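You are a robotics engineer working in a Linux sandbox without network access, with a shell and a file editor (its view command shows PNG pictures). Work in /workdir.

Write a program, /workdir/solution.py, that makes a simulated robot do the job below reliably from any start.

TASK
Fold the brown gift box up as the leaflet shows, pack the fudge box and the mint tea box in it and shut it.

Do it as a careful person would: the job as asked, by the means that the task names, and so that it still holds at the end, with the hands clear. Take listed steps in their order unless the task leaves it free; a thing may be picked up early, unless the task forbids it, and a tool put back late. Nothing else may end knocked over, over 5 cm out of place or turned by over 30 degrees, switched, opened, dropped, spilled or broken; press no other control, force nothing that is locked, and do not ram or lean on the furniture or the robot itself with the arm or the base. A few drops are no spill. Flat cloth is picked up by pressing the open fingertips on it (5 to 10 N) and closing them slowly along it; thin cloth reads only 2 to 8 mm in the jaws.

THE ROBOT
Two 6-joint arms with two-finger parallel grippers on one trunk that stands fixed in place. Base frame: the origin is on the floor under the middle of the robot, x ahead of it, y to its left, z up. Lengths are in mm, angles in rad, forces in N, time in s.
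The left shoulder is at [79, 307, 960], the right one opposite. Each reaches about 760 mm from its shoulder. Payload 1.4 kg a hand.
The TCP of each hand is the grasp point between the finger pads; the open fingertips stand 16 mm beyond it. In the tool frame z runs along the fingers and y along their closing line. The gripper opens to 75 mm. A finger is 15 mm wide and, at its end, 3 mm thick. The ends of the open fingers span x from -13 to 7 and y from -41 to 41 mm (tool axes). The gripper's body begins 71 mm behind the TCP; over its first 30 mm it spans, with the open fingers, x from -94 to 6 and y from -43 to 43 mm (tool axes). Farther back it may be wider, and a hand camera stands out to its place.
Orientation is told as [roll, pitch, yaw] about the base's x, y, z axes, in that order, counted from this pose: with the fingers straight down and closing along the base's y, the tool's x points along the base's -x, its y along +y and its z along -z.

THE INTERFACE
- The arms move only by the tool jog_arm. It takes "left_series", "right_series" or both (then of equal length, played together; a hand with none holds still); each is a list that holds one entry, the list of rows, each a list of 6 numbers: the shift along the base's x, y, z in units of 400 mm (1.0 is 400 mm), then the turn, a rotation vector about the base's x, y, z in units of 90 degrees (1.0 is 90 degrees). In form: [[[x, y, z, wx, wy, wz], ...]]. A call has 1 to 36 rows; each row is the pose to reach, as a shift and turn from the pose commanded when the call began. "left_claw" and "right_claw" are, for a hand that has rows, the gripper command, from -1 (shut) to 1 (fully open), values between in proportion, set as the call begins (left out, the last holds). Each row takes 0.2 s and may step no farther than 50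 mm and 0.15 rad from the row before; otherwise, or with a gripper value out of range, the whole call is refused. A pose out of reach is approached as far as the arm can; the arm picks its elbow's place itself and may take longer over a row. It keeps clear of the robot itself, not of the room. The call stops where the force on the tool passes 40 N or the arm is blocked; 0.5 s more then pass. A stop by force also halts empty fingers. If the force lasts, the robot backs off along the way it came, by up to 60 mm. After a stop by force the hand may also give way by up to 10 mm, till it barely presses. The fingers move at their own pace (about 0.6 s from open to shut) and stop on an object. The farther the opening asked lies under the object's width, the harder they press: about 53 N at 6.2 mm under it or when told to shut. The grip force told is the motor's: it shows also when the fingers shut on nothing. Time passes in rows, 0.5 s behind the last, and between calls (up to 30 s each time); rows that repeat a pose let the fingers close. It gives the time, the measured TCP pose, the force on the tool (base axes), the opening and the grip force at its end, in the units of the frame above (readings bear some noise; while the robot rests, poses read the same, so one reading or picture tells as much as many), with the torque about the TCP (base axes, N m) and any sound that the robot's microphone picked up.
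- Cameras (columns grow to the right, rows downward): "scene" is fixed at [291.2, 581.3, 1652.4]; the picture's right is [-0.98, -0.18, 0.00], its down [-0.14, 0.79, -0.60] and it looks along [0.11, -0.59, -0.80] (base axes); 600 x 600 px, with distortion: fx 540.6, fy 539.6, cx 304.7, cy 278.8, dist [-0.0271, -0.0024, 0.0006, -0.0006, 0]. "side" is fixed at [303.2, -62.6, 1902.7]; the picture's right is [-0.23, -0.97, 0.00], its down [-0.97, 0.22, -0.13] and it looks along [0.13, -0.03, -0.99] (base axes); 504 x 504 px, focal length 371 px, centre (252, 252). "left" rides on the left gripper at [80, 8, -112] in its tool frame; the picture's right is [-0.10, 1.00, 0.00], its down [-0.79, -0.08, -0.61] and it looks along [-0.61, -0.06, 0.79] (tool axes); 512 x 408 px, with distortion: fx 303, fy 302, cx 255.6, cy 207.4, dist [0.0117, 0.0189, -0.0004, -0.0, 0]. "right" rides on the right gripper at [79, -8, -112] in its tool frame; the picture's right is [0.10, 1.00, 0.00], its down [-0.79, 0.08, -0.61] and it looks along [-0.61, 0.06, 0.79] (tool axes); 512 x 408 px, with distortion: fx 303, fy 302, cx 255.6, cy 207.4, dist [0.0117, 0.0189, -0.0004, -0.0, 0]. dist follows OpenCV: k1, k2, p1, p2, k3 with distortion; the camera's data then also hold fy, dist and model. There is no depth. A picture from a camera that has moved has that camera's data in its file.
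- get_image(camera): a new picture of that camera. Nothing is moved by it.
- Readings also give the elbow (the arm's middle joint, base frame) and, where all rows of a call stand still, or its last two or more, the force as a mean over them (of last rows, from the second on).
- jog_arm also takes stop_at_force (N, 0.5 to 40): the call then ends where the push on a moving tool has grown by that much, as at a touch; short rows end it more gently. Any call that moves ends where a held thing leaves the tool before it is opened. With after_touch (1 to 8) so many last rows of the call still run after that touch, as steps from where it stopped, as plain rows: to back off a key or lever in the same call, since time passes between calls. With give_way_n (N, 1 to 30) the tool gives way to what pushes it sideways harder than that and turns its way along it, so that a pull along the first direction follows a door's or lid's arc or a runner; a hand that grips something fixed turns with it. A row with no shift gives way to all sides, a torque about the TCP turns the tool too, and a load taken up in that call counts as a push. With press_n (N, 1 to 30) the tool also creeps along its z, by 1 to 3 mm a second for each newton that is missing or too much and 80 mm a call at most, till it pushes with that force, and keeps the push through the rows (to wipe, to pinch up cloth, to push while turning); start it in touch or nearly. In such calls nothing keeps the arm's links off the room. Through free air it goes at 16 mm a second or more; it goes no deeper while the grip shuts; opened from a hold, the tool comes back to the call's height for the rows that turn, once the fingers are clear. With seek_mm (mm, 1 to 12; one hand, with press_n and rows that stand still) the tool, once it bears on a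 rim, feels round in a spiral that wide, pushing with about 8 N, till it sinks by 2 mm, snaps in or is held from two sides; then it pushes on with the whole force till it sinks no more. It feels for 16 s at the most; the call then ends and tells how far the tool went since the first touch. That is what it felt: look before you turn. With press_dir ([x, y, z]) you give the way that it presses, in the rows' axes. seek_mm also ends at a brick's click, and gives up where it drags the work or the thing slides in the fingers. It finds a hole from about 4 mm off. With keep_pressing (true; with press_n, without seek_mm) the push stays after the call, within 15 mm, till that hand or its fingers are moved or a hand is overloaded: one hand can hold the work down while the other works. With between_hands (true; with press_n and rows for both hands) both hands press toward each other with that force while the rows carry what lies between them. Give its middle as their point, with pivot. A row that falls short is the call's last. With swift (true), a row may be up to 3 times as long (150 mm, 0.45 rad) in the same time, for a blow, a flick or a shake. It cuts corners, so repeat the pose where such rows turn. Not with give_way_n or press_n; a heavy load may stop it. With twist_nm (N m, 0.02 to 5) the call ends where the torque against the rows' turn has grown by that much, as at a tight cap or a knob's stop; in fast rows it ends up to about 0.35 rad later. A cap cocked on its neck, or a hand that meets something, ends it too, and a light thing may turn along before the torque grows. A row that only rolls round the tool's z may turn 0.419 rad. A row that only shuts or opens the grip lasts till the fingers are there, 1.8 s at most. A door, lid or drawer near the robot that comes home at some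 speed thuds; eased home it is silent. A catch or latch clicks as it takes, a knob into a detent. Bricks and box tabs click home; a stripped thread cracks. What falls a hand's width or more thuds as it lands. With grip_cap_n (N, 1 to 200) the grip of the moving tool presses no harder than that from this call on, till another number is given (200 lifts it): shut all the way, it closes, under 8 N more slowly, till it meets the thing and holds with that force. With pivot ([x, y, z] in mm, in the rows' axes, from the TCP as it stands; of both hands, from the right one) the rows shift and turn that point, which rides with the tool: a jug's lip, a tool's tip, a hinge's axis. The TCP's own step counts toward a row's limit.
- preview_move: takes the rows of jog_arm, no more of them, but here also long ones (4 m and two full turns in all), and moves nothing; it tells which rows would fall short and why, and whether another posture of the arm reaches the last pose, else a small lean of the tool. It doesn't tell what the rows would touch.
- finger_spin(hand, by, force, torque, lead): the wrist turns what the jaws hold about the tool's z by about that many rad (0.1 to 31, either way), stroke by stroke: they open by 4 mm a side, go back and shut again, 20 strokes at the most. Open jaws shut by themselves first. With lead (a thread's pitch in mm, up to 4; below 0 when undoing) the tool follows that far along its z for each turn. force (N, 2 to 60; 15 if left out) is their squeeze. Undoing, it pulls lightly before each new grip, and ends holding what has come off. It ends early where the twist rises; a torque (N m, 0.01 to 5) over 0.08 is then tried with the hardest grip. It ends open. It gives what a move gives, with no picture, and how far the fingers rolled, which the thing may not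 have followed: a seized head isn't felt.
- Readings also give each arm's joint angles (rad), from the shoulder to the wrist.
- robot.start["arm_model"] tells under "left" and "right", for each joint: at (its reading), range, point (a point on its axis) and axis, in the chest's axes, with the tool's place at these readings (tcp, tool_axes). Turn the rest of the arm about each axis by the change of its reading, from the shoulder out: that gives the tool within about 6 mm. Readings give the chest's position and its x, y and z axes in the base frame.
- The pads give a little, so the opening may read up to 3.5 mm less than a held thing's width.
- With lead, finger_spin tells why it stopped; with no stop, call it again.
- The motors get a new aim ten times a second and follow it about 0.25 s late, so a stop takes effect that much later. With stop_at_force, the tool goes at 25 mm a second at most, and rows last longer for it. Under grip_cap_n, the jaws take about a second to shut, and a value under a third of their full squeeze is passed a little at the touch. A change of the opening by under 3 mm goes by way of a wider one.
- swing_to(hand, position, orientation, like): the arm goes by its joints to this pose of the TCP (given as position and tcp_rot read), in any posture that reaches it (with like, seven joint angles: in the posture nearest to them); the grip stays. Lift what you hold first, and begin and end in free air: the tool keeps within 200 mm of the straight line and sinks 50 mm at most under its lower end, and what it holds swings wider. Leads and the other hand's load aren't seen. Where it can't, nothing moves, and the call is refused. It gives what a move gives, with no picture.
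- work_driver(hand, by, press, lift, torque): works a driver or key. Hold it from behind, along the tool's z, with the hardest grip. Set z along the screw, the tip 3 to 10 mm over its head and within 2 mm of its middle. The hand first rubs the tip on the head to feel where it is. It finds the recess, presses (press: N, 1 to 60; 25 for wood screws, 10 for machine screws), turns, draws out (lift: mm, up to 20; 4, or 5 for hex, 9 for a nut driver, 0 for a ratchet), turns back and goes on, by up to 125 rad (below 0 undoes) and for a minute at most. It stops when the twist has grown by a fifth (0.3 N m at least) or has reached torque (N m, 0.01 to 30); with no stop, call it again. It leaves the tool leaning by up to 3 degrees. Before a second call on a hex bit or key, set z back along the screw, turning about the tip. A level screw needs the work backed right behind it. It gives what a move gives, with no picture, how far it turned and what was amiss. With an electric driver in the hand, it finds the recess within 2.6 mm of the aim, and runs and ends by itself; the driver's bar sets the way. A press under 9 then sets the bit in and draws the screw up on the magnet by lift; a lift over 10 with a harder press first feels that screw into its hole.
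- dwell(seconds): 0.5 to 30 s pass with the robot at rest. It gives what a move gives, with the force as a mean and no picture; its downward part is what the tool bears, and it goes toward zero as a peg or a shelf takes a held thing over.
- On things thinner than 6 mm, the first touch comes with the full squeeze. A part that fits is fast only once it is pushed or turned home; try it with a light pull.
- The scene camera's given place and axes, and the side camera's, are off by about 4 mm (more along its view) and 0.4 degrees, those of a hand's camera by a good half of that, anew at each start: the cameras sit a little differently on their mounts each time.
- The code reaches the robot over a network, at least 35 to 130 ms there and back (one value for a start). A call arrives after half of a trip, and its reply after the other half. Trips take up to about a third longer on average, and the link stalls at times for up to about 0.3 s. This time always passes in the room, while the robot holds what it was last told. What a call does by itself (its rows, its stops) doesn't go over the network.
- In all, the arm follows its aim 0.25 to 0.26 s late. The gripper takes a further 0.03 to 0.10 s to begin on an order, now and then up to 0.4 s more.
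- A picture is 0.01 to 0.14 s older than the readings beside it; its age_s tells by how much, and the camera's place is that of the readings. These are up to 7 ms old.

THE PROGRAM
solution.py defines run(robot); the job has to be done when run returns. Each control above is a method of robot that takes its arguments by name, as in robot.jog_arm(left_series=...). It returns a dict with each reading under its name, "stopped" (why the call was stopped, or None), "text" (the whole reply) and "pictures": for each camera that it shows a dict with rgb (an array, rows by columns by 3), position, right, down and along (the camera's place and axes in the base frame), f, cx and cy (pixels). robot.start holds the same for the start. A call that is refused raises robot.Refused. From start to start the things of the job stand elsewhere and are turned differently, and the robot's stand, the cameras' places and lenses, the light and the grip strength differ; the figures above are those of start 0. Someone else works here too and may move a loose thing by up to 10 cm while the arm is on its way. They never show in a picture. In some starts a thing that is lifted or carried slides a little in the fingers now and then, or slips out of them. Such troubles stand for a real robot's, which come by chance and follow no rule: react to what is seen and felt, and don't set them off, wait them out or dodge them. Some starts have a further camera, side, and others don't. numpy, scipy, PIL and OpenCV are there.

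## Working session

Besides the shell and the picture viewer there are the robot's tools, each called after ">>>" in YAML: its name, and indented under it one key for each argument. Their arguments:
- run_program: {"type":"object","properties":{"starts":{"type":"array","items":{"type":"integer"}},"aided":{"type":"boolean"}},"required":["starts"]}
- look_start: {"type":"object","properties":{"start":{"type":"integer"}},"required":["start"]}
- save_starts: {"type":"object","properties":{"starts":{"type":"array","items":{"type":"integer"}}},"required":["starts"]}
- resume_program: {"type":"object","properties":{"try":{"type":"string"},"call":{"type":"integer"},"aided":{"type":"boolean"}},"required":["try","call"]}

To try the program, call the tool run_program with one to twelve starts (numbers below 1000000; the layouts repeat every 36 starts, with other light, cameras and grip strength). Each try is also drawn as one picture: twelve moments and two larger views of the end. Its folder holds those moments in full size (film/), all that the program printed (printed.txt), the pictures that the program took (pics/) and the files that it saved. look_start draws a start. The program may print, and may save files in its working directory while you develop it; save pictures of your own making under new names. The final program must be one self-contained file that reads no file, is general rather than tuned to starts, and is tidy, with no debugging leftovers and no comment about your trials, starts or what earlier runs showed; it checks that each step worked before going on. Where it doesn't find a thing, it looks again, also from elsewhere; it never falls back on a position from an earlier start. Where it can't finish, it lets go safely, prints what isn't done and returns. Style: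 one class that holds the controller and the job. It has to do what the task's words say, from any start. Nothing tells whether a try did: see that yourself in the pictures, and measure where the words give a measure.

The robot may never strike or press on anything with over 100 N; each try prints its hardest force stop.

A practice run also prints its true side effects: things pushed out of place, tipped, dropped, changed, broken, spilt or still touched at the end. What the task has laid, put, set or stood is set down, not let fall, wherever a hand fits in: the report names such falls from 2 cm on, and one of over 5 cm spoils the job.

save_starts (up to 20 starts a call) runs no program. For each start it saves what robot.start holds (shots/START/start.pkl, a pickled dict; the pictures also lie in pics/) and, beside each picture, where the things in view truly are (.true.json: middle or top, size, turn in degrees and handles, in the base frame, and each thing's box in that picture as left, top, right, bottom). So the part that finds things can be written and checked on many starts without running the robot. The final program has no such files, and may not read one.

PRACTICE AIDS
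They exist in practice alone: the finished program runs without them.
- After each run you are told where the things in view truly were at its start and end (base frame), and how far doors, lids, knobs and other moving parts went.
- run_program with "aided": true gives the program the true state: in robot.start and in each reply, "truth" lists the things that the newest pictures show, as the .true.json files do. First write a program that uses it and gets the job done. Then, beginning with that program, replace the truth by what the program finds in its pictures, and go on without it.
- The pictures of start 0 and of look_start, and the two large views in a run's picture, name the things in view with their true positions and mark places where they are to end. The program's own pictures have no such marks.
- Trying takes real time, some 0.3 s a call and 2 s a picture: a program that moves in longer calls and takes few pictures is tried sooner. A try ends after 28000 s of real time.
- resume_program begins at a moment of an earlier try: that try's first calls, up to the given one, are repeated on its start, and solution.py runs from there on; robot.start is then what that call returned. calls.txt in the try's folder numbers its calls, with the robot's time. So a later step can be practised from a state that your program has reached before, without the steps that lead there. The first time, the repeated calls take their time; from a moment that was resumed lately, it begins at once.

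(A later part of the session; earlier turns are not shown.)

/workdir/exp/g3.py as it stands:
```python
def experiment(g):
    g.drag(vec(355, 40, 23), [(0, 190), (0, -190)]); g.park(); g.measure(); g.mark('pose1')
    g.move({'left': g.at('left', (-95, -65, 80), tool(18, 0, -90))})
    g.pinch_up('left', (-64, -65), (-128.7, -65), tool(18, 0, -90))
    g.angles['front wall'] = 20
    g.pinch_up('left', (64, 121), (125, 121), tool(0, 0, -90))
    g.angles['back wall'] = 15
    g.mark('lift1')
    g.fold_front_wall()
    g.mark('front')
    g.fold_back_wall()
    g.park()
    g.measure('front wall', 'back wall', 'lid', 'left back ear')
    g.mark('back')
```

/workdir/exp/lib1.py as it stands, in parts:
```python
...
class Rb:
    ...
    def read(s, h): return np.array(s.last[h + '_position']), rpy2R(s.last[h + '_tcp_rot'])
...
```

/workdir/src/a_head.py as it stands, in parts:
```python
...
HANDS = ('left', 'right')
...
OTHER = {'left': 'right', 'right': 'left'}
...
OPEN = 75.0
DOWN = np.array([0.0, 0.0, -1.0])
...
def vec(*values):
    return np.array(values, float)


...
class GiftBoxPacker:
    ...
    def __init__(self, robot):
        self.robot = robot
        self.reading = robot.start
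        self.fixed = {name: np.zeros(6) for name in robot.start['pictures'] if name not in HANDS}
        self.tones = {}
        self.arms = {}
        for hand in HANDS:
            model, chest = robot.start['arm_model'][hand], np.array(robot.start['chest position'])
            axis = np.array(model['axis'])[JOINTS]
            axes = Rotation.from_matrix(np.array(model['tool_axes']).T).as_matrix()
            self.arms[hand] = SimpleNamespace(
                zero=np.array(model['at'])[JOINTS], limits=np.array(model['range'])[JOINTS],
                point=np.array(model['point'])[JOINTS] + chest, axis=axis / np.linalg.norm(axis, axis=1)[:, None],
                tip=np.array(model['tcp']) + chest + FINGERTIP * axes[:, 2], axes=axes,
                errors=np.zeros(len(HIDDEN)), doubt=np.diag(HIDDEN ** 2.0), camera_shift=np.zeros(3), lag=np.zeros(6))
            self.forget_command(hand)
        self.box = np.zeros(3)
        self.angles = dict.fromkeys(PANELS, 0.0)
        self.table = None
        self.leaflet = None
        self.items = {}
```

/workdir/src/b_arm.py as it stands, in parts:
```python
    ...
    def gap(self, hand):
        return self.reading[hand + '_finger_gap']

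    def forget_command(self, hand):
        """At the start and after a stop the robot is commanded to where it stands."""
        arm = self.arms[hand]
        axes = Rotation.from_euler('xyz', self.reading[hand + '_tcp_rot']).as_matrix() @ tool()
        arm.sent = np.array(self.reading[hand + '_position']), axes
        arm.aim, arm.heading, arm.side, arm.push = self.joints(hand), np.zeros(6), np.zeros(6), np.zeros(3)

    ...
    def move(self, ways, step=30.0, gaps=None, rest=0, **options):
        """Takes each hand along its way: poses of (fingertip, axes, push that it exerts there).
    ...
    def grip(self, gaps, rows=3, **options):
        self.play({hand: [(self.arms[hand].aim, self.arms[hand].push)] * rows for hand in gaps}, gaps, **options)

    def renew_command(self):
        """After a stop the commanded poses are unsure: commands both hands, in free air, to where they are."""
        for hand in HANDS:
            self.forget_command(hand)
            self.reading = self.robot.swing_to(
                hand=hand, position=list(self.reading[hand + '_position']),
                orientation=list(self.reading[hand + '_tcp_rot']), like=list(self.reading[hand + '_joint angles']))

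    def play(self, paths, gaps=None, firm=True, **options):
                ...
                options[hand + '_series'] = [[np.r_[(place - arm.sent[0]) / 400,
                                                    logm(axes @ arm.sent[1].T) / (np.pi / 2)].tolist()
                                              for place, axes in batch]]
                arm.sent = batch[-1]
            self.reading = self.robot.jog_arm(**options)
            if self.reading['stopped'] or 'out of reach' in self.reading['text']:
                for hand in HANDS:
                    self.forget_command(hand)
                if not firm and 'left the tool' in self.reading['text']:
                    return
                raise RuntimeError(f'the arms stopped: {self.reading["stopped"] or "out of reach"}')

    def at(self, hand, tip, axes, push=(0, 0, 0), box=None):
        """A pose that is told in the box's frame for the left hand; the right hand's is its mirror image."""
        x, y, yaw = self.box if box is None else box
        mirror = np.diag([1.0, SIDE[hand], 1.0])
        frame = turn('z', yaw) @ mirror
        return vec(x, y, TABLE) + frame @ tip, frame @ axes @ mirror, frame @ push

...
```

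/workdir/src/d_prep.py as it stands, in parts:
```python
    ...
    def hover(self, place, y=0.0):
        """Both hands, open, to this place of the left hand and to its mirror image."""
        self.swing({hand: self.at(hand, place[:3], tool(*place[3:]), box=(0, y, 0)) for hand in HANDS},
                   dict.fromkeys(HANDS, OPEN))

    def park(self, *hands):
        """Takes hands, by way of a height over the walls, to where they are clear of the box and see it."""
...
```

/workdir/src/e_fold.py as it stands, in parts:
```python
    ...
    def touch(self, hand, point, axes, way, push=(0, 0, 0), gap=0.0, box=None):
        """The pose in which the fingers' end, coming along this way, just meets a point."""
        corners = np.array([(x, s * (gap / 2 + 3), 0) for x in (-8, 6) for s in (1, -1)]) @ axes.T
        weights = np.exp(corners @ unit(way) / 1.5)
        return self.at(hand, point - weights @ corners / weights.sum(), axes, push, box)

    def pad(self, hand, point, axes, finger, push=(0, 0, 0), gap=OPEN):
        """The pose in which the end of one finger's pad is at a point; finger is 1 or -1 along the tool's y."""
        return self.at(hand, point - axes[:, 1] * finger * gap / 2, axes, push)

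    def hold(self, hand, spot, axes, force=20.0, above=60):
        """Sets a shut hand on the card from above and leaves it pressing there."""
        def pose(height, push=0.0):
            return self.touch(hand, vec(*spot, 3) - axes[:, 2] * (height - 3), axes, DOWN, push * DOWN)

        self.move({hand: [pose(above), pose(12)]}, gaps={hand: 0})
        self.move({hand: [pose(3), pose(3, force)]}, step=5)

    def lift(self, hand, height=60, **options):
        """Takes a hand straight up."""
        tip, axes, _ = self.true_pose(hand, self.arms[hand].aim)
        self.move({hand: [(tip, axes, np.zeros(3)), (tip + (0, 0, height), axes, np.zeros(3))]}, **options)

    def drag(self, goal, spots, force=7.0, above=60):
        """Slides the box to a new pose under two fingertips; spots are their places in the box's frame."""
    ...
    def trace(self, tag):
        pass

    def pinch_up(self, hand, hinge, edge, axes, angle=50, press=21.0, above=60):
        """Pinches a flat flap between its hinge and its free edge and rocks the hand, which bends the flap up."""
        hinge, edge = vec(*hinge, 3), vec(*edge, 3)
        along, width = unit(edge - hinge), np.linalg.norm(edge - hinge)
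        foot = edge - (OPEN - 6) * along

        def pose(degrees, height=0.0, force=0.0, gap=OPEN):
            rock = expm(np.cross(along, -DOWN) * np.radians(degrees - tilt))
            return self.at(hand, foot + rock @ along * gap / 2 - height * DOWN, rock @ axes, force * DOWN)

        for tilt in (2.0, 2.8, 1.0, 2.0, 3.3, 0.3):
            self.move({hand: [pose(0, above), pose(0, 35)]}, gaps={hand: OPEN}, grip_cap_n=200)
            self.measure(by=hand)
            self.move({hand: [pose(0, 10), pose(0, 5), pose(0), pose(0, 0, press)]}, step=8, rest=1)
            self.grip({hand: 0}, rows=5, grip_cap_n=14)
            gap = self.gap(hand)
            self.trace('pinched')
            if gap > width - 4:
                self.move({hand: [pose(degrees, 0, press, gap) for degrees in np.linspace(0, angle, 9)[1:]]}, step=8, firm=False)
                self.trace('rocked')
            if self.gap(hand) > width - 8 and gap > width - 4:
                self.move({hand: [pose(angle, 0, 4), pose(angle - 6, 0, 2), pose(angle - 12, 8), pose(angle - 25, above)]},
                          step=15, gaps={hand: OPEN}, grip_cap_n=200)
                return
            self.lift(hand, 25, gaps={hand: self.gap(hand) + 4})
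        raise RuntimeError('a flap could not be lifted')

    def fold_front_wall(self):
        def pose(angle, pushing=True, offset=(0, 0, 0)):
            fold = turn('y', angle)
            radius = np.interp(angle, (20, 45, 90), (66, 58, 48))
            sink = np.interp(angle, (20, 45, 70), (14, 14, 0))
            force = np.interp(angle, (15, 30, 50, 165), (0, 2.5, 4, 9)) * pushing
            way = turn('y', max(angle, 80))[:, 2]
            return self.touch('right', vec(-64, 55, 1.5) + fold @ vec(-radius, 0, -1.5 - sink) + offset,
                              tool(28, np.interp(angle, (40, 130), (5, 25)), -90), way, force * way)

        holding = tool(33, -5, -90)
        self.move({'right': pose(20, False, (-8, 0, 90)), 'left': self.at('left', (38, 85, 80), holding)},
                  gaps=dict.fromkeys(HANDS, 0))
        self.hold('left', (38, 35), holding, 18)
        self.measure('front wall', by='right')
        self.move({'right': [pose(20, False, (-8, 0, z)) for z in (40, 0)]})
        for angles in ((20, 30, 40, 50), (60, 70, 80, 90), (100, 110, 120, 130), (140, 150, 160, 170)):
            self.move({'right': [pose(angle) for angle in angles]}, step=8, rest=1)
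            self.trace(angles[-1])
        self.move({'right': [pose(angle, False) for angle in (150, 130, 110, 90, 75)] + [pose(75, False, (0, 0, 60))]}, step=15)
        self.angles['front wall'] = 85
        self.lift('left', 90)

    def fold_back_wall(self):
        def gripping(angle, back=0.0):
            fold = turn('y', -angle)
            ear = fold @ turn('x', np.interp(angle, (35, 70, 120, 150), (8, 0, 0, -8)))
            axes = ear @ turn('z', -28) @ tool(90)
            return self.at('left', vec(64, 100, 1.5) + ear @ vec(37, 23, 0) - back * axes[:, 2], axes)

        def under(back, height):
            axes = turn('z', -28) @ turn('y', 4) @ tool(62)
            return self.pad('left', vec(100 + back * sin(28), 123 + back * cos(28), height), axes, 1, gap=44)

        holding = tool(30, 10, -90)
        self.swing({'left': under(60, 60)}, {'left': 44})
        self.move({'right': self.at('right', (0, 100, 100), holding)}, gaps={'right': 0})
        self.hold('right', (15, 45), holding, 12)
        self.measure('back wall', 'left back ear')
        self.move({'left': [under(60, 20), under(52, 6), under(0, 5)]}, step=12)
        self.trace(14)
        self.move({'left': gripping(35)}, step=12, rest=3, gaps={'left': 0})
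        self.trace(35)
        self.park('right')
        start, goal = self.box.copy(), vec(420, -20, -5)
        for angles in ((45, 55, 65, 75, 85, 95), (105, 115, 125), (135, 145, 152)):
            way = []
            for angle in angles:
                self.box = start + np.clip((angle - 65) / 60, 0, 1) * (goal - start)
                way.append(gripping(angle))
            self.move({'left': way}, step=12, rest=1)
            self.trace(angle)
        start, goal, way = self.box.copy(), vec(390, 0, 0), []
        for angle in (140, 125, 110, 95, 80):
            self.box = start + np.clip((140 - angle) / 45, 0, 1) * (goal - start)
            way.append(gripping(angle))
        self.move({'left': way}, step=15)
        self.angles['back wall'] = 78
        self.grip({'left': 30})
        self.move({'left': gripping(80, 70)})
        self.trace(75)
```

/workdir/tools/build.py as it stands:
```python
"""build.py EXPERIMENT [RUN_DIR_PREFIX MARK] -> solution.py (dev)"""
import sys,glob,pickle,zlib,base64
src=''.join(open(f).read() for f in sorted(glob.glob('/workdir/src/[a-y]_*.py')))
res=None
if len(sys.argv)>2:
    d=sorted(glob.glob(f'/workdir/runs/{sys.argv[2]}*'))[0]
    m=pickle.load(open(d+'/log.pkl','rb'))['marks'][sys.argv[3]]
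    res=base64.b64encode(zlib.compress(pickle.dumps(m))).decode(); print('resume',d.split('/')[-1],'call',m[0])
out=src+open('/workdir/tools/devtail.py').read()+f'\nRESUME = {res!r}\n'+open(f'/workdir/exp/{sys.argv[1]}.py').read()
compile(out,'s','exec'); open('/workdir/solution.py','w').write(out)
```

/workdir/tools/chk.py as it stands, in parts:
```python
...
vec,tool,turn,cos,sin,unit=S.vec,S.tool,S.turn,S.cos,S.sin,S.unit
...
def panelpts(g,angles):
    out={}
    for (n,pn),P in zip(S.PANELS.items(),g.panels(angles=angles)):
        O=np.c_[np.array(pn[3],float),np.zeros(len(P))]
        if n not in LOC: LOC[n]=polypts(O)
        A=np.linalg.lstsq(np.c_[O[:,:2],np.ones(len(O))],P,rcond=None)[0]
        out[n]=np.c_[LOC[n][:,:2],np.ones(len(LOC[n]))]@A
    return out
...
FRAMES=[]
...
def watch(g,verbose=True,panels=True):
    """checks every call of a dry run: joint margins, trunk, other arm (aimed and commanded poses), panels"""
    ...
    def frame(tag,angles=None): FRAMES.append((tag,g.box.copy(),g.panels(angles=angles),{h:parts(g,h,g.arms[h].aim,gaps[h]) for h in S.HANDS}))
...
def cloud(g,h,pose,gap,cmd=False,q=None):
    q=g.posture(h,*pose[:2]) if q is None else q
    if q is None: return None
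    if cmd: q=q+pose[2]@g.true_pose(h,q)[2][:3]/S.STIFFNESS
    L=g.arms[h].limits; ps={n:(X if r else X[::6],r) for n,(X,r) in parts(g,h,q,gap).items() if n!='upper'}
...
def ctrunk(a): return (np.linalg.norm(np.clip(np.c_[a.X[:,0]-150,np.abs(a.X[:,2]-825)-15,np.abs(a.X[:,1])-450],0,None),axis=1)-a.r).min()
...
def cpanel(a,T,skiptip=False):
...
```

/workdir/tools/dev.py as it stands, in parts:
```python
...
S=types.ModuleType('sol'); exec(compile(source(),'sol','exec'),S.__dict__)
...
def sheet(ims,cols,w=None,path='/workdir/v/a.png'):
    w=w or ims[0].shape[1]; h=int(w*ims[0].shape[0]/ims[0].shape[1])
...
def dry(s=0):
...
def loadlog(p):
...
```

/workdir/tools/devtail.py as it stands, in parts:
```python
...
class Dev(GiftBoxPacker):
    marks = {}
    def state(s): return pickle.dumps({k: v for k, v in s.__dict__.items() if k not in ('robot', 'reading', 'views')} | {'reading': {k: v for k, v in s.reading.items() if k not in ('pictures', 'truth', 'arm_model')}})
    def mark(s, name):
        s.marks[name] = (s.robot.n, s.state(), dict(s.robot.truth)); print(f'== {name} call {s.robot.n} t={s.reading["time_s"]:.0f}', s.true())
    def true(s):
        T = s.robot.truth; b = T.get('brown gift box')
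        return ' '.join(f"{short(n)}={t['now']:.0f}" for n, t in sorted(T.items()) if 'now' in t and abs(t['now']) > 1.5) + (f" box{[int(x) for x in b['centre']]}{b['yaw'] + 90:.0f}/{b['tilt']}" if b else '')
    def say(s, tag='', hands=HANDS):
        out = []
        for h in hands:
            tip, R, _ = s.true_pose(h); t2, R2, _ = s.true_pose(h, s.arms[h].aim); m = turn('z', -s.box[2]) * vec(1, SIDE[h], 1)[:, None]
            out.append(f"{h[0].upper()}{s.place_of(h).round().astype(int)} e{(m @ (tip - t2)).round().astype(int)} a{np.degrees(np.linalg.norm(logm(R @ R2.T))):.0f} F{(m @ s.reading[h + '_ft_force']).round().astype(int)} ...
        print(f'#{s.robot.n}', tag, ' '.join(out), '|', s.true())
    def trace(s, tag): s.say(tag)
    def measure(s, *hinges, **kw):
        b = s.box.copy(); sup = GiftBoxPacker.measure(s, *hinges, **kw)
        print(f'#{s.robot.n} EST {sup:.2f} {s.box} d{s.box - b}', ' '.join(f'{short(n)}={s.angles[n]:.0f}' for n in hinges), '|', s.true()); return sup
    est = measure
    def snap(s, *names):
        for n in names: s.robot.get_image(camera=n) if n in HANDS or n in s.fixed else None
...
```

```bash
cd /workdir && python3 - <<'E'
s=open('src/b_arm.py').read()
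s=s.replace("""                if not firm and 'left the tool' in self.reading['text']:
                    return
""","""                self.unsure = True
                if not firm:
                    return
""")
s=s.replace('''        for hand in HANDS:
            self.forget_command(hand)
            self.reading = self.robot.swing_to(
                hand=hand, position=list(self.reading[hand + '_position']),
                orientation=list(self.reading[hand + '_tcp_rot']), like=list(self.reading[hand + '_joint angles']))
''','''        for hand in HANDS if self.unsure else ():
            self.forget_command(hand)
            self.reading = self.robot.swing_to(
                hand=hand, position=list(self.reading[hand + '_position']),
                orientation=list(self.reading[hand + '_tcp_rot']), like=list(self.reading[hand + '_joint angles']))
        self.unsure = False
''')
open('src/b_arm.py','w').write(s)
s=open('src/a_head.py').read()
s=s.replace("        self.box = np.zeros(3)\n","        self.unsure = False\n        self.box = np.zeros(3)\n")
open('src/a_head.py','w').write(s)
s=open('src/e_fold.py').read()
s=s.replace("""                self.move({hand: [pose(degrees, 0, press, gap) for degrees in np.linspace(0, angle, 9)[1:]]}, step=8, firm=False)
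""","""                self.move({hand: [pose(degrees, 0, press - degrees / 12, gap) for degrees in np.linspace(0, angle, 9)[1:]]},
                          step=8, firm=False)
""")
s=s.replace("""                          step=15, gaps={hand: OPEN}, grip_cap_n=200)
                return
            self.lift(hand, 25, gaps={hand: self.gap(hand) + 4})
""","""                          step=15, gaps={hand: OPEN}, grip_cap_n=200)
                self.renew_command()
                return
            self.lift(hand, 25, gaps={hand: self.gap(hand) + 4})
            self.renew_command()
""")
open('src/e_fold.py','w').write(s)
s=open('tools/devtail.py').read()
s=s.replace("    marks = {}\n","    marks = {}; unsure = False\n")
open('tools/devtail.py','w').write(s)
s=open('exp/g3.py').read()
s=s.replace("    g.drag(vec(355, 40, 23), [(0, 190), (0, -190)]); g.park(); g.measure(); g.mark('pose1')\n","")
open('exp/g4.py','w').write(s)
E
python3 tools/build.py g4 029 pose1
```

```text
resume 029_start14 call 60
```

>>> resume_program:
  try: "029_start14"
  call: 60
  aided: true

```text
start 14: the program ran to its end; ended at 194 s after 73 calls; force stops 0; side effects: welcome box right front ear is still touched; welcome box left back ear is still touched; welcome box left dust is still touched; picture: runs/030_start14/film.png
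truly, at the start (base frame, mm): brown gift box middle [305.0, -44.0, 741.0], turned -75.0 degrees; fudge box middle [209.0, 333.0, 750.0], turned -4.0 degrees; brown gift box inside top [309.0, -43.0, 743.0], turned -75.0 degrees; mint tea box middle [247.0, -374.0, 750.0], turned 145.0 degrees; brown gift box left outer wall middle [268.0, 87.0, 741.0], turned to 0.0 degrees (shut 90.0, open 0.0); brown gift box left back ear middle [362.0, 105.0, 741.0], turned to 0.0 degrees (shut 90.0, open 0.0); brown gift box left wall top middle [259.0, 122.0, 741.0], turned to 0.0 degrees (shut 90.0, open 0.0); brown gift box left inner wall middle [249.0, 156.0, 741.0], turned to 0.0 degrees (shut 90.0, open 0.0); brown gift box back wall middle [398.0, -18.0, 741.0], turned to -0.0 degrees (shut 90.0, open 0.0); brown gift box left front ear middle [179.0, 55.0, 741.0], turned to -0.0 degrees (shut 90.0, open 0.0); brown gift box left lid wing middle [459.0, 119.0, 741.0], turned to 0.0 degrees (shut 90.0, open 0.0); brown gift box right front ear middle [247.0, -193.0, 741.0], turned to -0.0 degrees (shut 90.0, open 0.0); brown gift box right outer wall middle [341.0, -175.0, 741.0], turned to 0.0 degrees (shut 90.0, open 0.0); brown gift box right wall top middle [351.0, -210.0, 741.0], turned to 0.0 degrees (shut 90.0, open 0.0); brown gift box front wall middle [212.0, -70.0, 741.0], turned to 0.0 degrees (shut 90.0, open 0.0); brown gift box lid middle [489.0, 7.0, 741.0], turned to -0.0 degrees (shut 90.0, open 0.0)
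truly, at the end (base frame, mm): brown gift box middle [277.0, 232.0, 839.0], turned -97.0 degrees; fudge box middle [209.0, 333.0, 750.0], turned -4.0 degrees; brown gift box inside top [281.0, 230.0, 840.0], turned -97.0 degrees; mint tea box middle [247.0, -374.0, 750.0], turned 145.0 degrees; brown gift box left back ear middle [368.0, 321.0, 925.0], turned to -5.1 degrees (shut 90.0, open 0.0); brown gift box left wall top middle [295.0, 380.0, 923.0], turned to 1.2 degrees (shut 90.0, open 0.0); brown gift box left lid wing middle [398.0, 262.0, 998.0], turned to 3.7 degrees (shut 90.0, open 0.0); brown gift box left outer wall middle [291.0, 350.0, 905.0], turned to 0.6 degrees (shut 90.0, open 0.0); brown gift box left inner wall middle [299.0, 410.0, 941.0], turned to 1.3 degrees (shut 90.0, open 0.0); brown gift box back wall middle [352.0, 208.0, 865.0], turned to 65.7 degrees (shut 90.0, open 0.0); brown gift box left front ear middle [207.0, 336.0, 925.0], turned to -29.7 degrees (shut 90.0, open 0.0); brown gift box lid middle [386.0, 162.0, 940.0], turned to 0.2 degrees (shut 90.0, open 0.0); brown gift box front wall middle [207.0, 224.0, 867.0], turned to 81.6 degrees (shut 90.0, open 0.0); brown gift box tuck flap middle [419.0, 117.0, 1013.0], turned to 0.0 degrees (shut 90.0, open 0.0); box leaflet middle [629.0, -363.0, 873.0], turned -96.0 degrees; brown gift box right back ear middle [338.0, 97.0, 801.0], turned to -1.3 degrees (shut 90.0, open 0.0)
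truly, parts that move: brown gift box left outer wall turns from 90 (shut) to 0 (open) degrees: 0 at the start, 0 to 4.2 on the way, 0.6 at the end; brown gift box left back ear turns from 90 (shut) to 0 (open) degrees: 0 at the start, -18.4 to 7.2 on the way, -5.1 at the end; brown gift box left wall top turns from 90 (shut) to 0 (open) degrees: 0 at the start, -0.3 to 1.9 on the way, 1.2 at the end; brown gift box left inner wall turns from 90 (shut) to 0 (open) degrees: 0 at the start, 0 to 1.6 on the way, 1.3 at the end; brown gift box back wall turns from 90 (shut) to 0 (open) degrees: -0 at the start, -0.1 to 135.5 on the way, 65.7 at the end; brown gift box left front ear turns from 90 (shut) to 0 (open) degrees: -0 at the start, -72.1 to -0 on the way, -29.7 at the end; brown gift box left lid wing turns from 90 (shut) to 0 (open) degrees: 0 at the start, -6.5 to 3.7 on the way, 3.7 at the end; brown gift box right front ear turns from 90 (shut) to 0 (open) degrees: -0 at the start, -72.1 to 0.1 on the way, -36.4 at the end
/9
#96 rocked L[ 83 122  28] e[7 1 3] a1 F[ 5  1 20] g57.3 R[-107  324  195] e[0 3 5] a1 F[ 0  0 -1] g0.0 | bawa=50 frwa=31 Lbaea=2 box[354, 29, 742]23/0
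== lift1 call 97 t=136 bawa=14 frwa=30 Lbaea=6 box[353, 28, 742]23/0
#104 EST 0.78 [352.2  32.4  22.5] d[-2.2  0.  -0.4] frwa=30 | bawa=14 frwa=30 Lbaea=6 box[353, 28, 741]23/0
#106 50 L[41 33  9] e[1 4 2] a1 F[ 1  3 23] g0.2 R[-103   56   38] e[10 -2  3] a2 F[-2  0 -4] g0.0 | bawa=14 frwa=60 Lbaea=6 box[354, 28, 742]23/0
#107 90 L[40 34  8] e[0 4 2] a1 F[ 3  2 21] g0.2 R[-65  58  48] e[3 3 0] a1 F[-4  0 -1] g0.0 | bawa=14 frwa=93 Lbaea=6 box[354, 28, 742]23/0
#108 130 L[40 33  8] e[1 4 2] a1 F[ 3  2 23] g0.2 R[-34  56  39] e[ 2  6 -2] a2 F[-3  0  4] g0.0 | bawa=14 frwa=134 Lbaea=6 box[355, 28, 741]24/0
#109 170 L[43 32 10] e[3 2 3] a1 F[ 2  2 22] g0.2 R[-21  55  22] e[-5  5  7] a2 F[-11   4  24] g0.0 | bawa=14 frwa=160 Lbaea=6 Lfrea=-72 Rfrea=-72 box[355, 28, 741]24/0
== front call 111 t=160 bawa=15 frwa=83 Lbaea=6 Lfrea=-36 Rfrea=-36 box[357, 29, 757]24/14
#119 EST 0.88 [355.7  35.1  22.9] d[3.5 2.8 0.4] bawa=13 Lbaea=6 | bawa=14 frwa=83 Lbaea=6 Lfrea=-36 Rfrea=-36 box[357, 31, 741]23/0
#120 14 L[ 94 119  23] e[-2  6 -1] a1 F[ 3  2 -1] g43.8 R[12 45  9] e[1 4 3] a1 F[ 0  1 14] g0.0 | bawa=14 frwa=83 Lbaea=7 Lfrea=-36 Rfrea=-36 box[357, 31, 741]23/0
#121 35 L[ 89 123  20] e[-4  1 -6] a2 F[-1  0  1] g32.3 R[11 43  9] e[0 2 3] a0 F[ 0  0 14] g0.0 | bawa=29 frwa=83 Lbaea=6 Lfrea=-36 Rfrea=-36 box[355, 31, 741]24/0
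#123 95 L[ 47 122  37] e[-14  -1  -1] a5 F[-4  0  2] g32.4 R[-59 313 189] e[-2  1 -2] a0 F[ 0  0 -1] g0.0 | bawa=62 frwa=88 Lbaea=-18 Lfrea=-40 Lliwi=-4 Louwa=2 li=13 Rfrea=-36 box[321, 12, 750]0/4
#124 125 L[ 35 117  41] e[-8 -6  9] a5 F[-3  0  4] g32.3 R[-16 294 189] e[-2  2 -2] a0 F[ 0  0 -1] g0.0 | bawa=99 frwa=83 Lbaea=-15 Lfrea=-37 li=11 Rfrea=-36 box[343, 7, 742]-25/0
#125 152 L[ 24 116  28] e[-8 -7  6] a4 F[0 0 3] g32.4 R[-16 294 189] e[-2  1 -1] a0 F[ 0 -1 -1] g0.0 | bawa=136 frwa=82 Lbaea=-4 Lfrea=-37 Lliwi=-6 li=8 Rfrea=-36 box[371, -24, 741]-18/0
#128 75 L[ 82 187  67] e[ 6  2 -4] a2 F[-3 -1  0] g33.0 R[-11 312 189] e[-1  2 -1] a0 F[ 0  0 -1] g0.0 | bawa=61 frwa=82 Lbaea=-5 Lfrea=-30 Lliwi=-4 Rfrea=-36 box[389, 54, 780]-4/14
#133 EST 0.14 [297.1 199.4  21. ] d[-92.9 199.4  21. ] frwa=13 bawa=60 li=18 Lbaea=-6 | bawa=66 frwa=82 Lbaea=-5 Lfrea=-30 Lliwi=4 Rfrea=-36 box[277, 232, 839]-7/29
== back call 133 t=194 bawa=66 frwa=82 Lbaea=-5 Lfrea=-30 Lliwi=4 Rfrea=-36 box[277, 232, 839]-7/29
```

```bash
cd /workdir && ls runs/030_start14 runs/030_start14/film; cat runs/030_start14/printed.txt | head -20 | cut -c1-250; tail -22 runs/030_start14/calls.txt | cut -c1-200
```

```text
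runs/030_start14:
calls.txt
film
film.png
log.pkl
pics
printed.txt
solution.py

runs/030_start14/film:
00_60s.png
01_72s.png
02_80s.png
03_92s.png
04_100s.png
05_109s.png
06_123s.png
07_142s.png
08_152s.png
09_168s.png
10_188s.png
11_194s.png
#66 EST 0.79 [353.7  34.3  23.7] d[ 1.2 -0.8 -0.1]  |  box[354, 30, 742]24/0
#68 pinched L[-98 -64  10] e[0 1 8] a0 F[-1  2 26] g69.9 R[-113  323  191] e[-1  2  1] a0 F[ 0  0 -1] g0.0 |  box[352, 30, 742]24/0
#69 rocked L[-83 -64  28] e[ 1  1 -1] a1 F[-3  1 19] g45.8 R[-113  323  192] e[-1  2  2] a1 F[ 0 -1 -1] g0.0 | frwa=16 box[354, 31, 742]24/0
#75 EST 0.82 [352.4  34.   23.6] d[-1.2 -0.3 -0. ]  | frwa=16 box[354, 31, 742]24/0
#77 pinched L[-99 -66  11] e[-2 -1  9] a1 F[-3  3 26] g63.7 R[-111  324  193] e[-1  2  3] a1 F[ 1  1 -1] g0.0 | frwa=16 box[350, 28, 742]23/0
#78 rocked L[-89 -65  34] e[-8  0  7] a1 F[-4  1 22] g58.6 R[-111  324  194] e[-1  2  4] a1 F[ 0  0 -1] g0.0 | frwa=66 box[350, 28, 742]23/0
#84 EST 0.68 [347.4  32.4  23.4] d[-5.  -1.6 -0.2]  | frwa=31 box[350, 28, 742]23/0
#86 pinched L[ 93 123   4] e[-1  2  2] a1 F[ 0  0 22] g70.0 R[-105  326  194] e[0 3 4] a1 F[ 0 -1 -2] g0.0 | frwa=31 box[352, 29, 742]23/0
#87 rocked L[ 77 121  22] e[-3  0 -7] a1 F[ 2  1 18] g39.5 R[-104  326  194] e[0 3 4] a1 F[ 1 -1 -1] g0.0 | bawa=8 frwa=31 Lbaea=4 li=-2 box[350, 27, 742]23/0
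#93 EST 0.51 [354.3  32.4  22.9] d[ 6.9  0.  -0.5]  | bawa=8 frwa=31 Lbaea=4 li=-2 box[350, 27, 742]23/0
#95 pinched L[ 95 121   4] e[2 0 2] a1 F[-1  1 22] g59.8 R[-107  324  195] e[0 3 5] a1 F[0 1 0] g0.0 | bawa=10 frwa=31 Lbaea=4 box[354, 30, 752]22/9
#96 rocked L[ 83 122  28] e[7 1 3] a1 F[ 5  1 20] g57.3 R[-107  324  195] e[0 3 5] a1 F[ 0  0 -1] g0.0 | bawa=50 frwa=31 Lbaea=2 box[354, 29, 742]23/0
== lift1 call 97 t=136 bawa=14 frwa=30 Lbaea=6 box[353, 28, 742]23/0
#104 EST 0.78 [352.2  32.4  22.5] d[-2.2  0.  -0.4] frwa=30 | bawa=14 frwa=30 Lbaea=6 box[353, 28, 741]23/0
#106 50 L[41 33  9] e[1 4 2] a1 F[ 1  3 23] g0.2 R[-103   56   38] e[10 -2  3] a2 F[-2  0 -4] g0.0 | bawa=14 frwa=60 Lbaea=6 box[354, 28, 742]23/0
#107 90 L[40 34  8] e[0 4 2] a1 F[ 3  2 21] g0.2 R[-65  58  48] e[3 3 0] a1 F[-4  0 -1] g0.0 | bawa=14 frwa=93 Lbaea=6 box[354, 28, 742]23/0
#108 130 L[40 33  8] e[1 4 2] a1 F[ 3  2 23] g0.2 R[-34  56  39] e[ 2  6 -2] a2 F[-3  0  4] g0.0 | bawa=14 frwa=134 Lbaea=6 box[355, 28, 741]24/0
#109 170 L[43 32 10] e[3 2 3] a1 F[ 2  2 22] g0.2 R[-21  55  22] e[-5  5  7] a2 F[-11   4  24] g0.0 | bawa=14 frwa=160 Lbaea=6 Lfrea=-72 Rfrea=-72 box[355, 28, 741]24/0
== front call 111 t=160 bawa=15 frwa=83 Lbaea=6 Lfrea=-36 Rfrea=-36 box[357, 29, 757]24/14
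#119 EST 0.88 [355.7  35.1  22.9] d[3.5 2.8 0.4] bawa=13 Lbaea=6 | bawa=14 frwa=83 Lbaea=6 Lfrea=-36 Rfrea=-36 box[357, 31, 741]23/0
112 163.3 s jog_arm
113 164.8 s jog_arm
114 166.3 s jog_arm
115 167.9 s jog_arm
116 168.0 s get_image
117 168.1 s get_image
118 168.2 s get_image
119 168.3 s get_image
120 171.9 s jog_arm
121 174.1 s jog_arm
122 177.7 s jog_arm
123 181.0 s jog_arm
124 183.0 s jog_arm
125 184.8 s jog_arm
126 188.4 s jog_arm
127 189.6 s jog_arm
128 190.8 s jog_arm
129 193.7 s jog_arm
130 193.8 s get_image
131 193.9 s get_image
132 194.0 s get_image
133 194.1 s get_image
```

View /workdir/runs/030_start14/film.png

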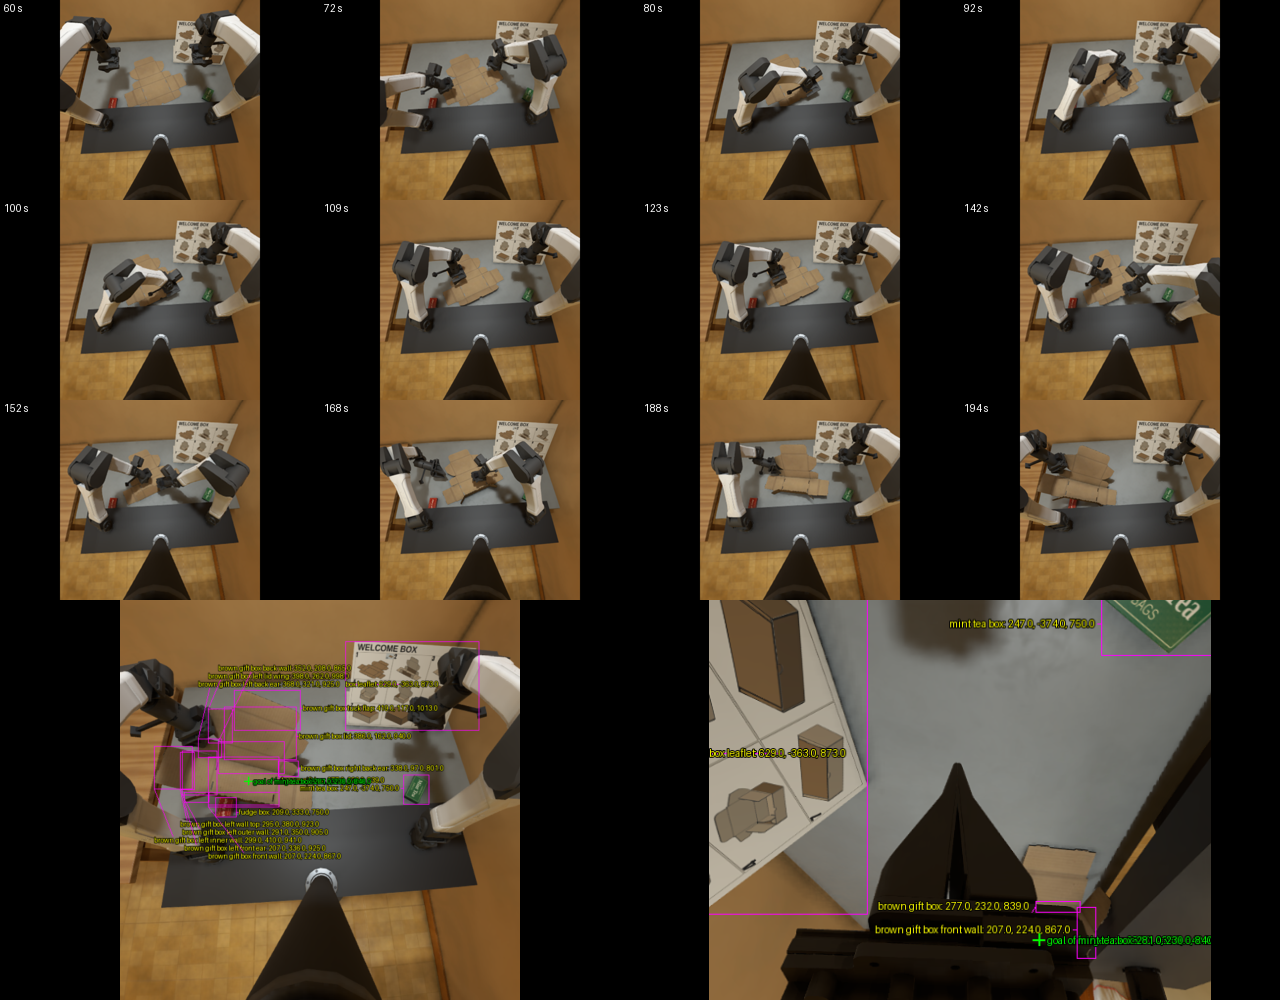

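```bash
cd /workdir && python3 - <<'E'
import sys; sys.path.insert(0,'tools')
from chk import *
L=loadlog('030')
for e in L['log']:
    if 120<=e[0]<=129: print(e[0],{k:v for k,v in e[2].items() if 'series' not in k},e[3]['left_finger_gap'],e[3]['left_gripper_force'])
a=cv2.imread('runs/030_start14/film/10_188s.png'); print(a.shape)
ims=[cv2.resize(a[130:400,0:340],(800,640),interpolation=cv2.INTER_CUBIC)]
e=[e for e in L['log'] if e[0]==130][0]; ims.append(cv2.resize(cv2.imread(e[3]['file']),(800,640)))
sheet(ims,2,640)
E
```

```text
120 {} 43.8 0.0
121 {'left_claw': -1.0} 32.3 49.0
122 {} 32.3 47.4
123 {} 32.4 48.5
124 {} 32.3 48.1
125 {} 32.4 50.1
126 {} 32.2 46.8
127 {'left_claw': -0.19999999999999996} 32.5 17.6
128 {} 33.0 18.1
129 {} 32.3 16.6
(400, 640, 3)
```

View /workdir/v/a.png

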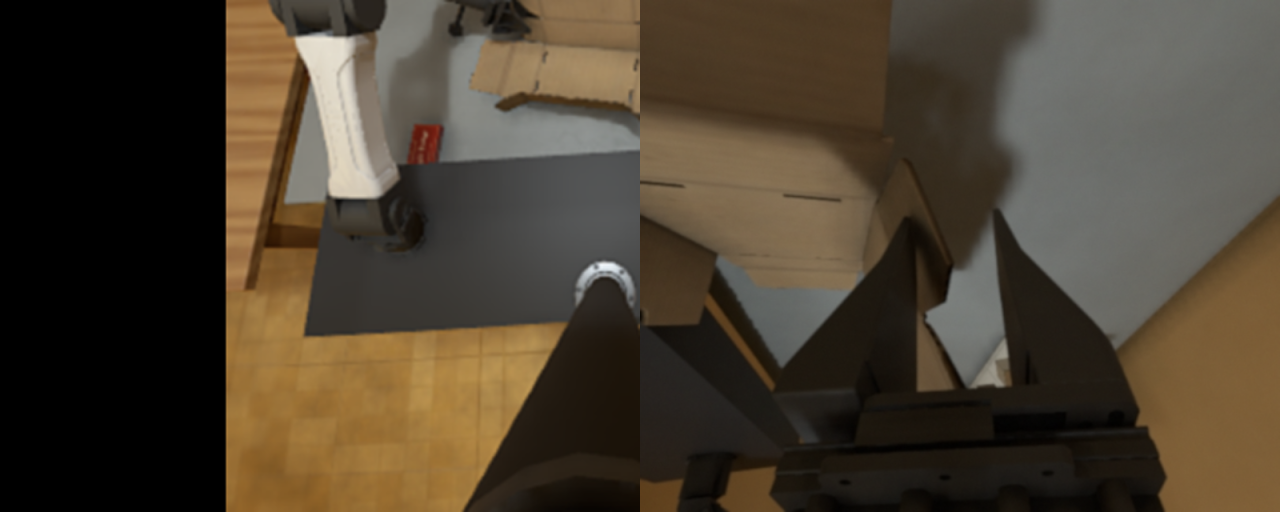

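```bash
cd /workdir
cat > /tmp/s1.py <<'E'
import sys; sys.path.insert(0,'/workdir/tools')
from chk import *
import itertools
g=dry(14); g.box=vec(390,0,0); g.angles.update({'front wall':73,'back wall':66})
def earpose(s,th,phi,axes,r,d):
    up=vec(s*cos(th),0,sin(th)); n=vec(-s*sin(th),0,cos(th)); v=vec(0,1,0)
    return g.touch('left',vec(64*s,100,1.5)+r*up+d*(cos(phi)*v+sin(phi)*n),axes,-sin(phi)*v+cos(phi)*n)
for wall,s,th in (('back',1,66),('front',-1,73)):
    pp=panelpts(g,{'left back ear':45} if s<0 else None)
    T=cKDTree(np.vstack([x for n,x in pp.items() if n!=f'left {wall} ear'])); res=[]
    for out,ahead,yaw in itertools.product((20,35,45,55,62),(-15,0,15,30),(-90,-60,-30,0,30)):
        sc=[]
        for phi in (-25,30,70,105):
            c=cloud(g,'left',earpose(s,th,phi,tool(out,ahead,yaw),32,38),0)
            if c is None: break
            sc.append((cpanel(c,T),c.margin,ctrunk(c)))
        else:
            sc=np.array(sc); m=sc.min(0); res.append((min(m[0],m[1],m[2]-25),out,ahead,yaw,sc[:,0].round(),m[1:].round()))
    for r in sorted(res,key=lambda r:-r[0])[:8]: print(wall,round(r[0]),*r[1:])
E
python3 /tmp/s1.py
```

```text
back 26 35 30 30 [31. 32. 33. 26.] [ 41. 149.]
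back 26 45 30 30 [30. 31. 33. 26.] [ 40. 149.]
back 22 55 30 30 [22. 30. 32. 25.] [ 39. 148.]
back 21 45 15 30 [32. 30. 30. 21.] [ 46. 176.]
back 21 55 15 30 [31. 29. 30. 21.] [ 36. 174.]
back 21 62 15 30 [21. 23. 21. 21.] [ 29. 172.]
back 20 45 30 0 [30. 31. 30. 20.] [ 42. 137.]
back 19 55 30 -90 [20. 24. 22. 19.] [ 31. 138.]
front 26 55 0 -30 [33. 26. 26. 26.] [33. 58.]
front 25 35 0 -60 [26. 27. 31. 25.] [37. 89.]
front 25 45 0 -90 [27. 25. 30. 30.] [ 30. 104.]
front 25 62 0 -30 [33. 26. 25. 25.] [26. 61.]
front 25 45 0 -60 [32. 25. 29. 25.] [34. 89.]
front 24 45 0 -30 [33. 27. 26. 24.] [38. 58.]
front 24 20 0 0 [31. 30. 24. 28.] [45. 64.]
front 24 55 0 -60 [32. 24. 28. 24.] [33. 93.]
```

```bash
cd /workdir && python3 - <<'E'
s=open('src/e_fold.py').read()
s=s.replace("press - degrees / 12, gap)","press, gap)")
s=s.replace("(100, 110, 120, 130), (140, 150, 160, 170)):","(100, 110, 120, 130, 137)):")
s=s.replace("for angle in (150, 130, 110, 90, 75)] + [pose(75, False, (0, 0, 60))]","for angle in (120, 100, 80, 62)] + [pose(62, False, (0, 0, 70))]")
s=s.replace("self.angles['front wall'] = 85","self.angles['front wall'] = 73")
s=s.replace("ear @ turn('z', -28) @ tool(90)","ear @ turn('z', -26) @ tool(90)").replace("ear @ vec(37, 23, 0)","ear @ vec(42, 40, 0)")
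s=s.replace("axes = turn('z', -28) @ turn('y', 4)","axes = turn('z', -26) @ turn('y', 4)").replace("vec(100 + back * sin(28), 123 + back * cos(28), height)","vec(104 + back * sin(26), 140 + back * cos(26), height)")
s=s.replace("under(60, 60)","under(45, 60)").replace("under(60, 20), under(52, 6)","under(45, 20), under(36, 6)")
s=s.replace("(135, 145, 152)):","(135, 145)):").replace("(140, 125, 110, 95, 80):","(140, 125, 110, 95, 80, 68):")
s=s.replace("self.angles['back wall'] = 78","self.angles['back wall'] = 68").replace("self.grip({'left': 30})","self.grip({'left': 42})").replace("gripping(80, 70)","gripping(68, 60)")
s+='''
    def fold_ear(self, hand, wall):
        """Sweeps an ear of the front or back wall inward with a shut hand."""
        s, lean = (1 if wall == 'back' else -1), self.angles[wall + ' wall']
        up, inward, out = vec(s * cos(lean), 0, sin(lean)), vec(-s * sin(lean), 0, cos(lean)), vec(0, 1, 0)
        axes = tool(45, 25, 15) if wall == 'back' else tool(40, 0, -75)

        def pose(angle, force=0.0, offset=(0, 0, 0)):
            way = cos(angle) * inward - sin(angle) * out
            point = vec(64 * s, 100, 1.5) + 32 * up + 38 * (cos(angle) * out + sin(angle) * inward) + offset
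            return self.touch(hand, point, axes, way, force * way)

        self.move({hand: [pose(-30, 0, (0, 60, 70)), pose(-30, 0, (0, 45, 15))]}, gaps={hand: 0})
        self.move({hand: [pose(-30)] + [pose(angle, 1 + angle / 50) for angle in range(0, 121, 20)]}, step=12, rest=1)
        self.trace('ear')
        self.move({hand: [pose(angle) for angle in (90, 60, 35)] + [pose(35, 0, (0, 55, 55))]})

    def raise_side(self, hand):
        """Stands a side's outer wall up and rolls its inner wall over it."""
        def pose(radius, angle, out, force=0.0):
            way = vec(0, -sin(angle), cos(angle))
            point = vec(0, 103.3 + radius * cos(angle), 1.5 + radius * sin(angle)) - 1.5 * way
            return self.touch(hand, point, tool(out, 20, 0), way, force * way)

        def low(v, z, out=55):
            return self.touch(hand, vec(0, v, z), tool(out, 20, 0), DOWN)

        def straddle(z, out, gap, push=(0, 0, 0)):
            self.move({hand: self.pad(hand, vec(0, 105, z), tool(out, 20, 0), 1, push, gap)}, step=10, gaps={hand: gap}, rest=1)
            self.trace(f'straddle {out} {gap}')

        hinges = [f'{hand} {name}' for name in ('outer wall', 'wall top', 'inner wall')]
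        self.move({hand: [low(265, 50), low(262, 25)]}, gaps={hand: 0})
        self.measure(hinges[2], by=hand)
        self.move({hand: [low(255, 2), low(222, 2)]}, step=10)
        self.trace('under')
        self.move({hand: [pose(118, 10, 55), pose(117, 20, 55, 1), pose(114, 35, 50, 1.5), pose(110, 50, 45, 2), pose(106, 65, 40, 2.5)]}, step=10, rest=1)
        self.trace('lifted')
        self.move({hand: [pose(110, 45, 45), pose(110, 25, 55), pose(100, 10, 55)]}, step=15, rest=1)
        self.trace('rests')
        self.move({hand: [pose(70, 8, 55), pose(52, 12, 55)]}, step=10)
        self.trace('deep')
        for angles in ((25, 40, 55), (70, 80, 92)):
            self.move({hand: [pose(50, angle, 55 - angle / 6, 1 + angle / 20) for angle in angles]}, step=8, rest=1)
            self.trace(angles[-1])
        straddle(48, 40, 54, (0, -5, 0))
        straddle(46, 25, 50, (0, -4, -2))
        straddle(42, 8, 40, (0, -3, -4))
        straddle(36, 0, 28, (0, -3, -6))
        straddle(34, 0, 18, (0, -3, -6))
        self.grip({hand: 0}, rows=4)
        self.trace('shut')
        self.grip({hand: 40}, rows=3)
        self.lift(hand, 70)
        self.trace('free')
'''
open('src/e_fold.py','w').write(s)
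E
cat > exp/h1.py <<'E'
def experiment(g):
    g.fold_front_wall()
    g.mark('front')
    g.fold_back_wall()
    g.park()
    g.measure('front wall', 'back wall', 'lid')
    g.mark('back')
    for hand in HANDS:
        o = OTHER[hand]
        g.move({o: g.at(o, (0, 120, 130), tool(33, 10, -90))}, gaps={o: 0})
        g.hold(o, (0, 45), tool(33, 10, -90), 15, above=100)
        for wall in ('back', 'front'):
            g.fold_ear(hand, wall); g.angles[f'{hand} {wall} ear'] = 50
        g.park()
        g.measure('front wall', 'back wall', f'{hand} front ear', f'{hand} back ear')
    g.mark('ears')
    g.move({'left': g.at('left', (0, 205, 90), tool(0, 20, 0))})
    g.pinch_up('left', (0, 175), (0, 238), tool(0, 20, 0), 45)
    g.angles['left inner wall'] = 18
    g.move({'right': g.at('right', (0, 120, 130), tool(36, 10, -90))}, gaps={'right': 0})
    g.hold('right', (0, 45), tool(36, 10, -90), 18, above=100)
    g.mark('lifted')
    g.raise_side('left')
    g.park()
    g.measure()
    g.mark('side')
E
cat > /tmp/d.py <<'E'
import sys; sys.path.insert(0,'/workdir/tools')
from chk import *
def setup(box,angles={},verbose=True):
    g=watch(dry(14),verbose); g.box=vec(*box); g.angles.update(angles)
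    g.gap=lambda h:67.; g.mark=g.say=g.snap=lambda *a:None
    g.hover(S.PARK); g.trace=lambda t:g.frame(str(t)); return g
def go(g,name):
    exec(open(f'/workdir/exp/{name}.py').read(),S.__dict__)
    try: S.experiment(g)
    except Exception as e: import traceback; print(traceback.format_exc()[-500:])
    print('frames',len(FRAMES),'secs',g.robot.rows*.2)
if __name__=='__main__':
    g=setup((353,30,23),{'front wall':20,'back wall':14}); go(g,sys.argv[1])
E
python3 /tmp/d.py h1; python3 tools/build.py h1 030 lift1
```

```text
call 1 hover<setup : joint 7 r4
call 6 fold_front_wall<experiment : r.f-/frwa
call 15 fold_back_wall<experiment : l.f+/Lbaea
call 16 fold_back_wall<experiment : l.f+/Lliwi
call 23 fold_back_wall<experiment : joint 2 l4
Traceback (most recent call last):
  File "/tmp/d.py", line 9, in go
    try: S.experiment(g)
         ~~~~~~~~~~~~^^^
  File "<string>", line 5, in experiment
  File "sol", line 693, in park
  File "sol", line 231, in move
RuntimeError: the left arm cannot reach [479. 194. 840.]

frames 9 secs 52.1
resume 030_start14 call 97
```

```bash
cd /workdir && python3 - <<'E'
s=open('src/e_fold.py').read()
s=s.replace("""        def gripping(angle, back=0.0):
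""","""        def gripping(angle, out=0.0, slant=26):
""")
s=s.replace("ear @ turn('z', -26) @ tool(90)","ear @ turn('z', -slant) @ tool(90)").replace("ear @ vec(42, 40, 0) - back * axes[:, 2], axes)","ear @ vec(42, 40 + out, 0), axes)")
s=s.replace("self.move({'left': gripping(68, 60)})","self.move({'left': [gripping(68, 30, 28), gripping(75, 60, 45)]})")
open('src/e_fold.py','w').write(s)
E
python3 /tmp/d.py h1
```

```text
call 1 hover<setup : joint 7 r4
call 6 fold_front_wall<experiment : r.f-/frwa
call 15 fold_back_wall<experiment : l.f+/Lbaea
call 16 fold_back_wall<experiment : l.f+/Lliwi
call 29 fold_ear<experiment : l.f+/Lbaea, l.f-/Lbaea
call 32 fold_ear<experiment : l.f+/Lfrea, l.f-/Lfrea
call 39 fold_ear<experiment : r.f+/Rbaea, r.f-/Rbaea
call 42 fold_ear<experiment : r.f-/Rfrea, r.f+/Rfrea
call 49 pinch_up<experiment : l.f-/Lfrea, l.f-/Lbaea
call 50 pinch_up<experiment : l.f-/Lfrea, l.f-/Lbaea
call 55 raise_side<experiment : l.f-/Linwa
call 56 raise_side<experiment : l.f+/Linwa, l.f-/Linwa
call 57 raise_side<experiment : l.f+/Linwa
call 58 raise_side<experiment : l.f+/Linwa
frames 28 secs 162.9
```

```bash
cd /workdir && python3 tools/build.py h1 030 lift1
```

```text
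resume 030_start14 call 97
```

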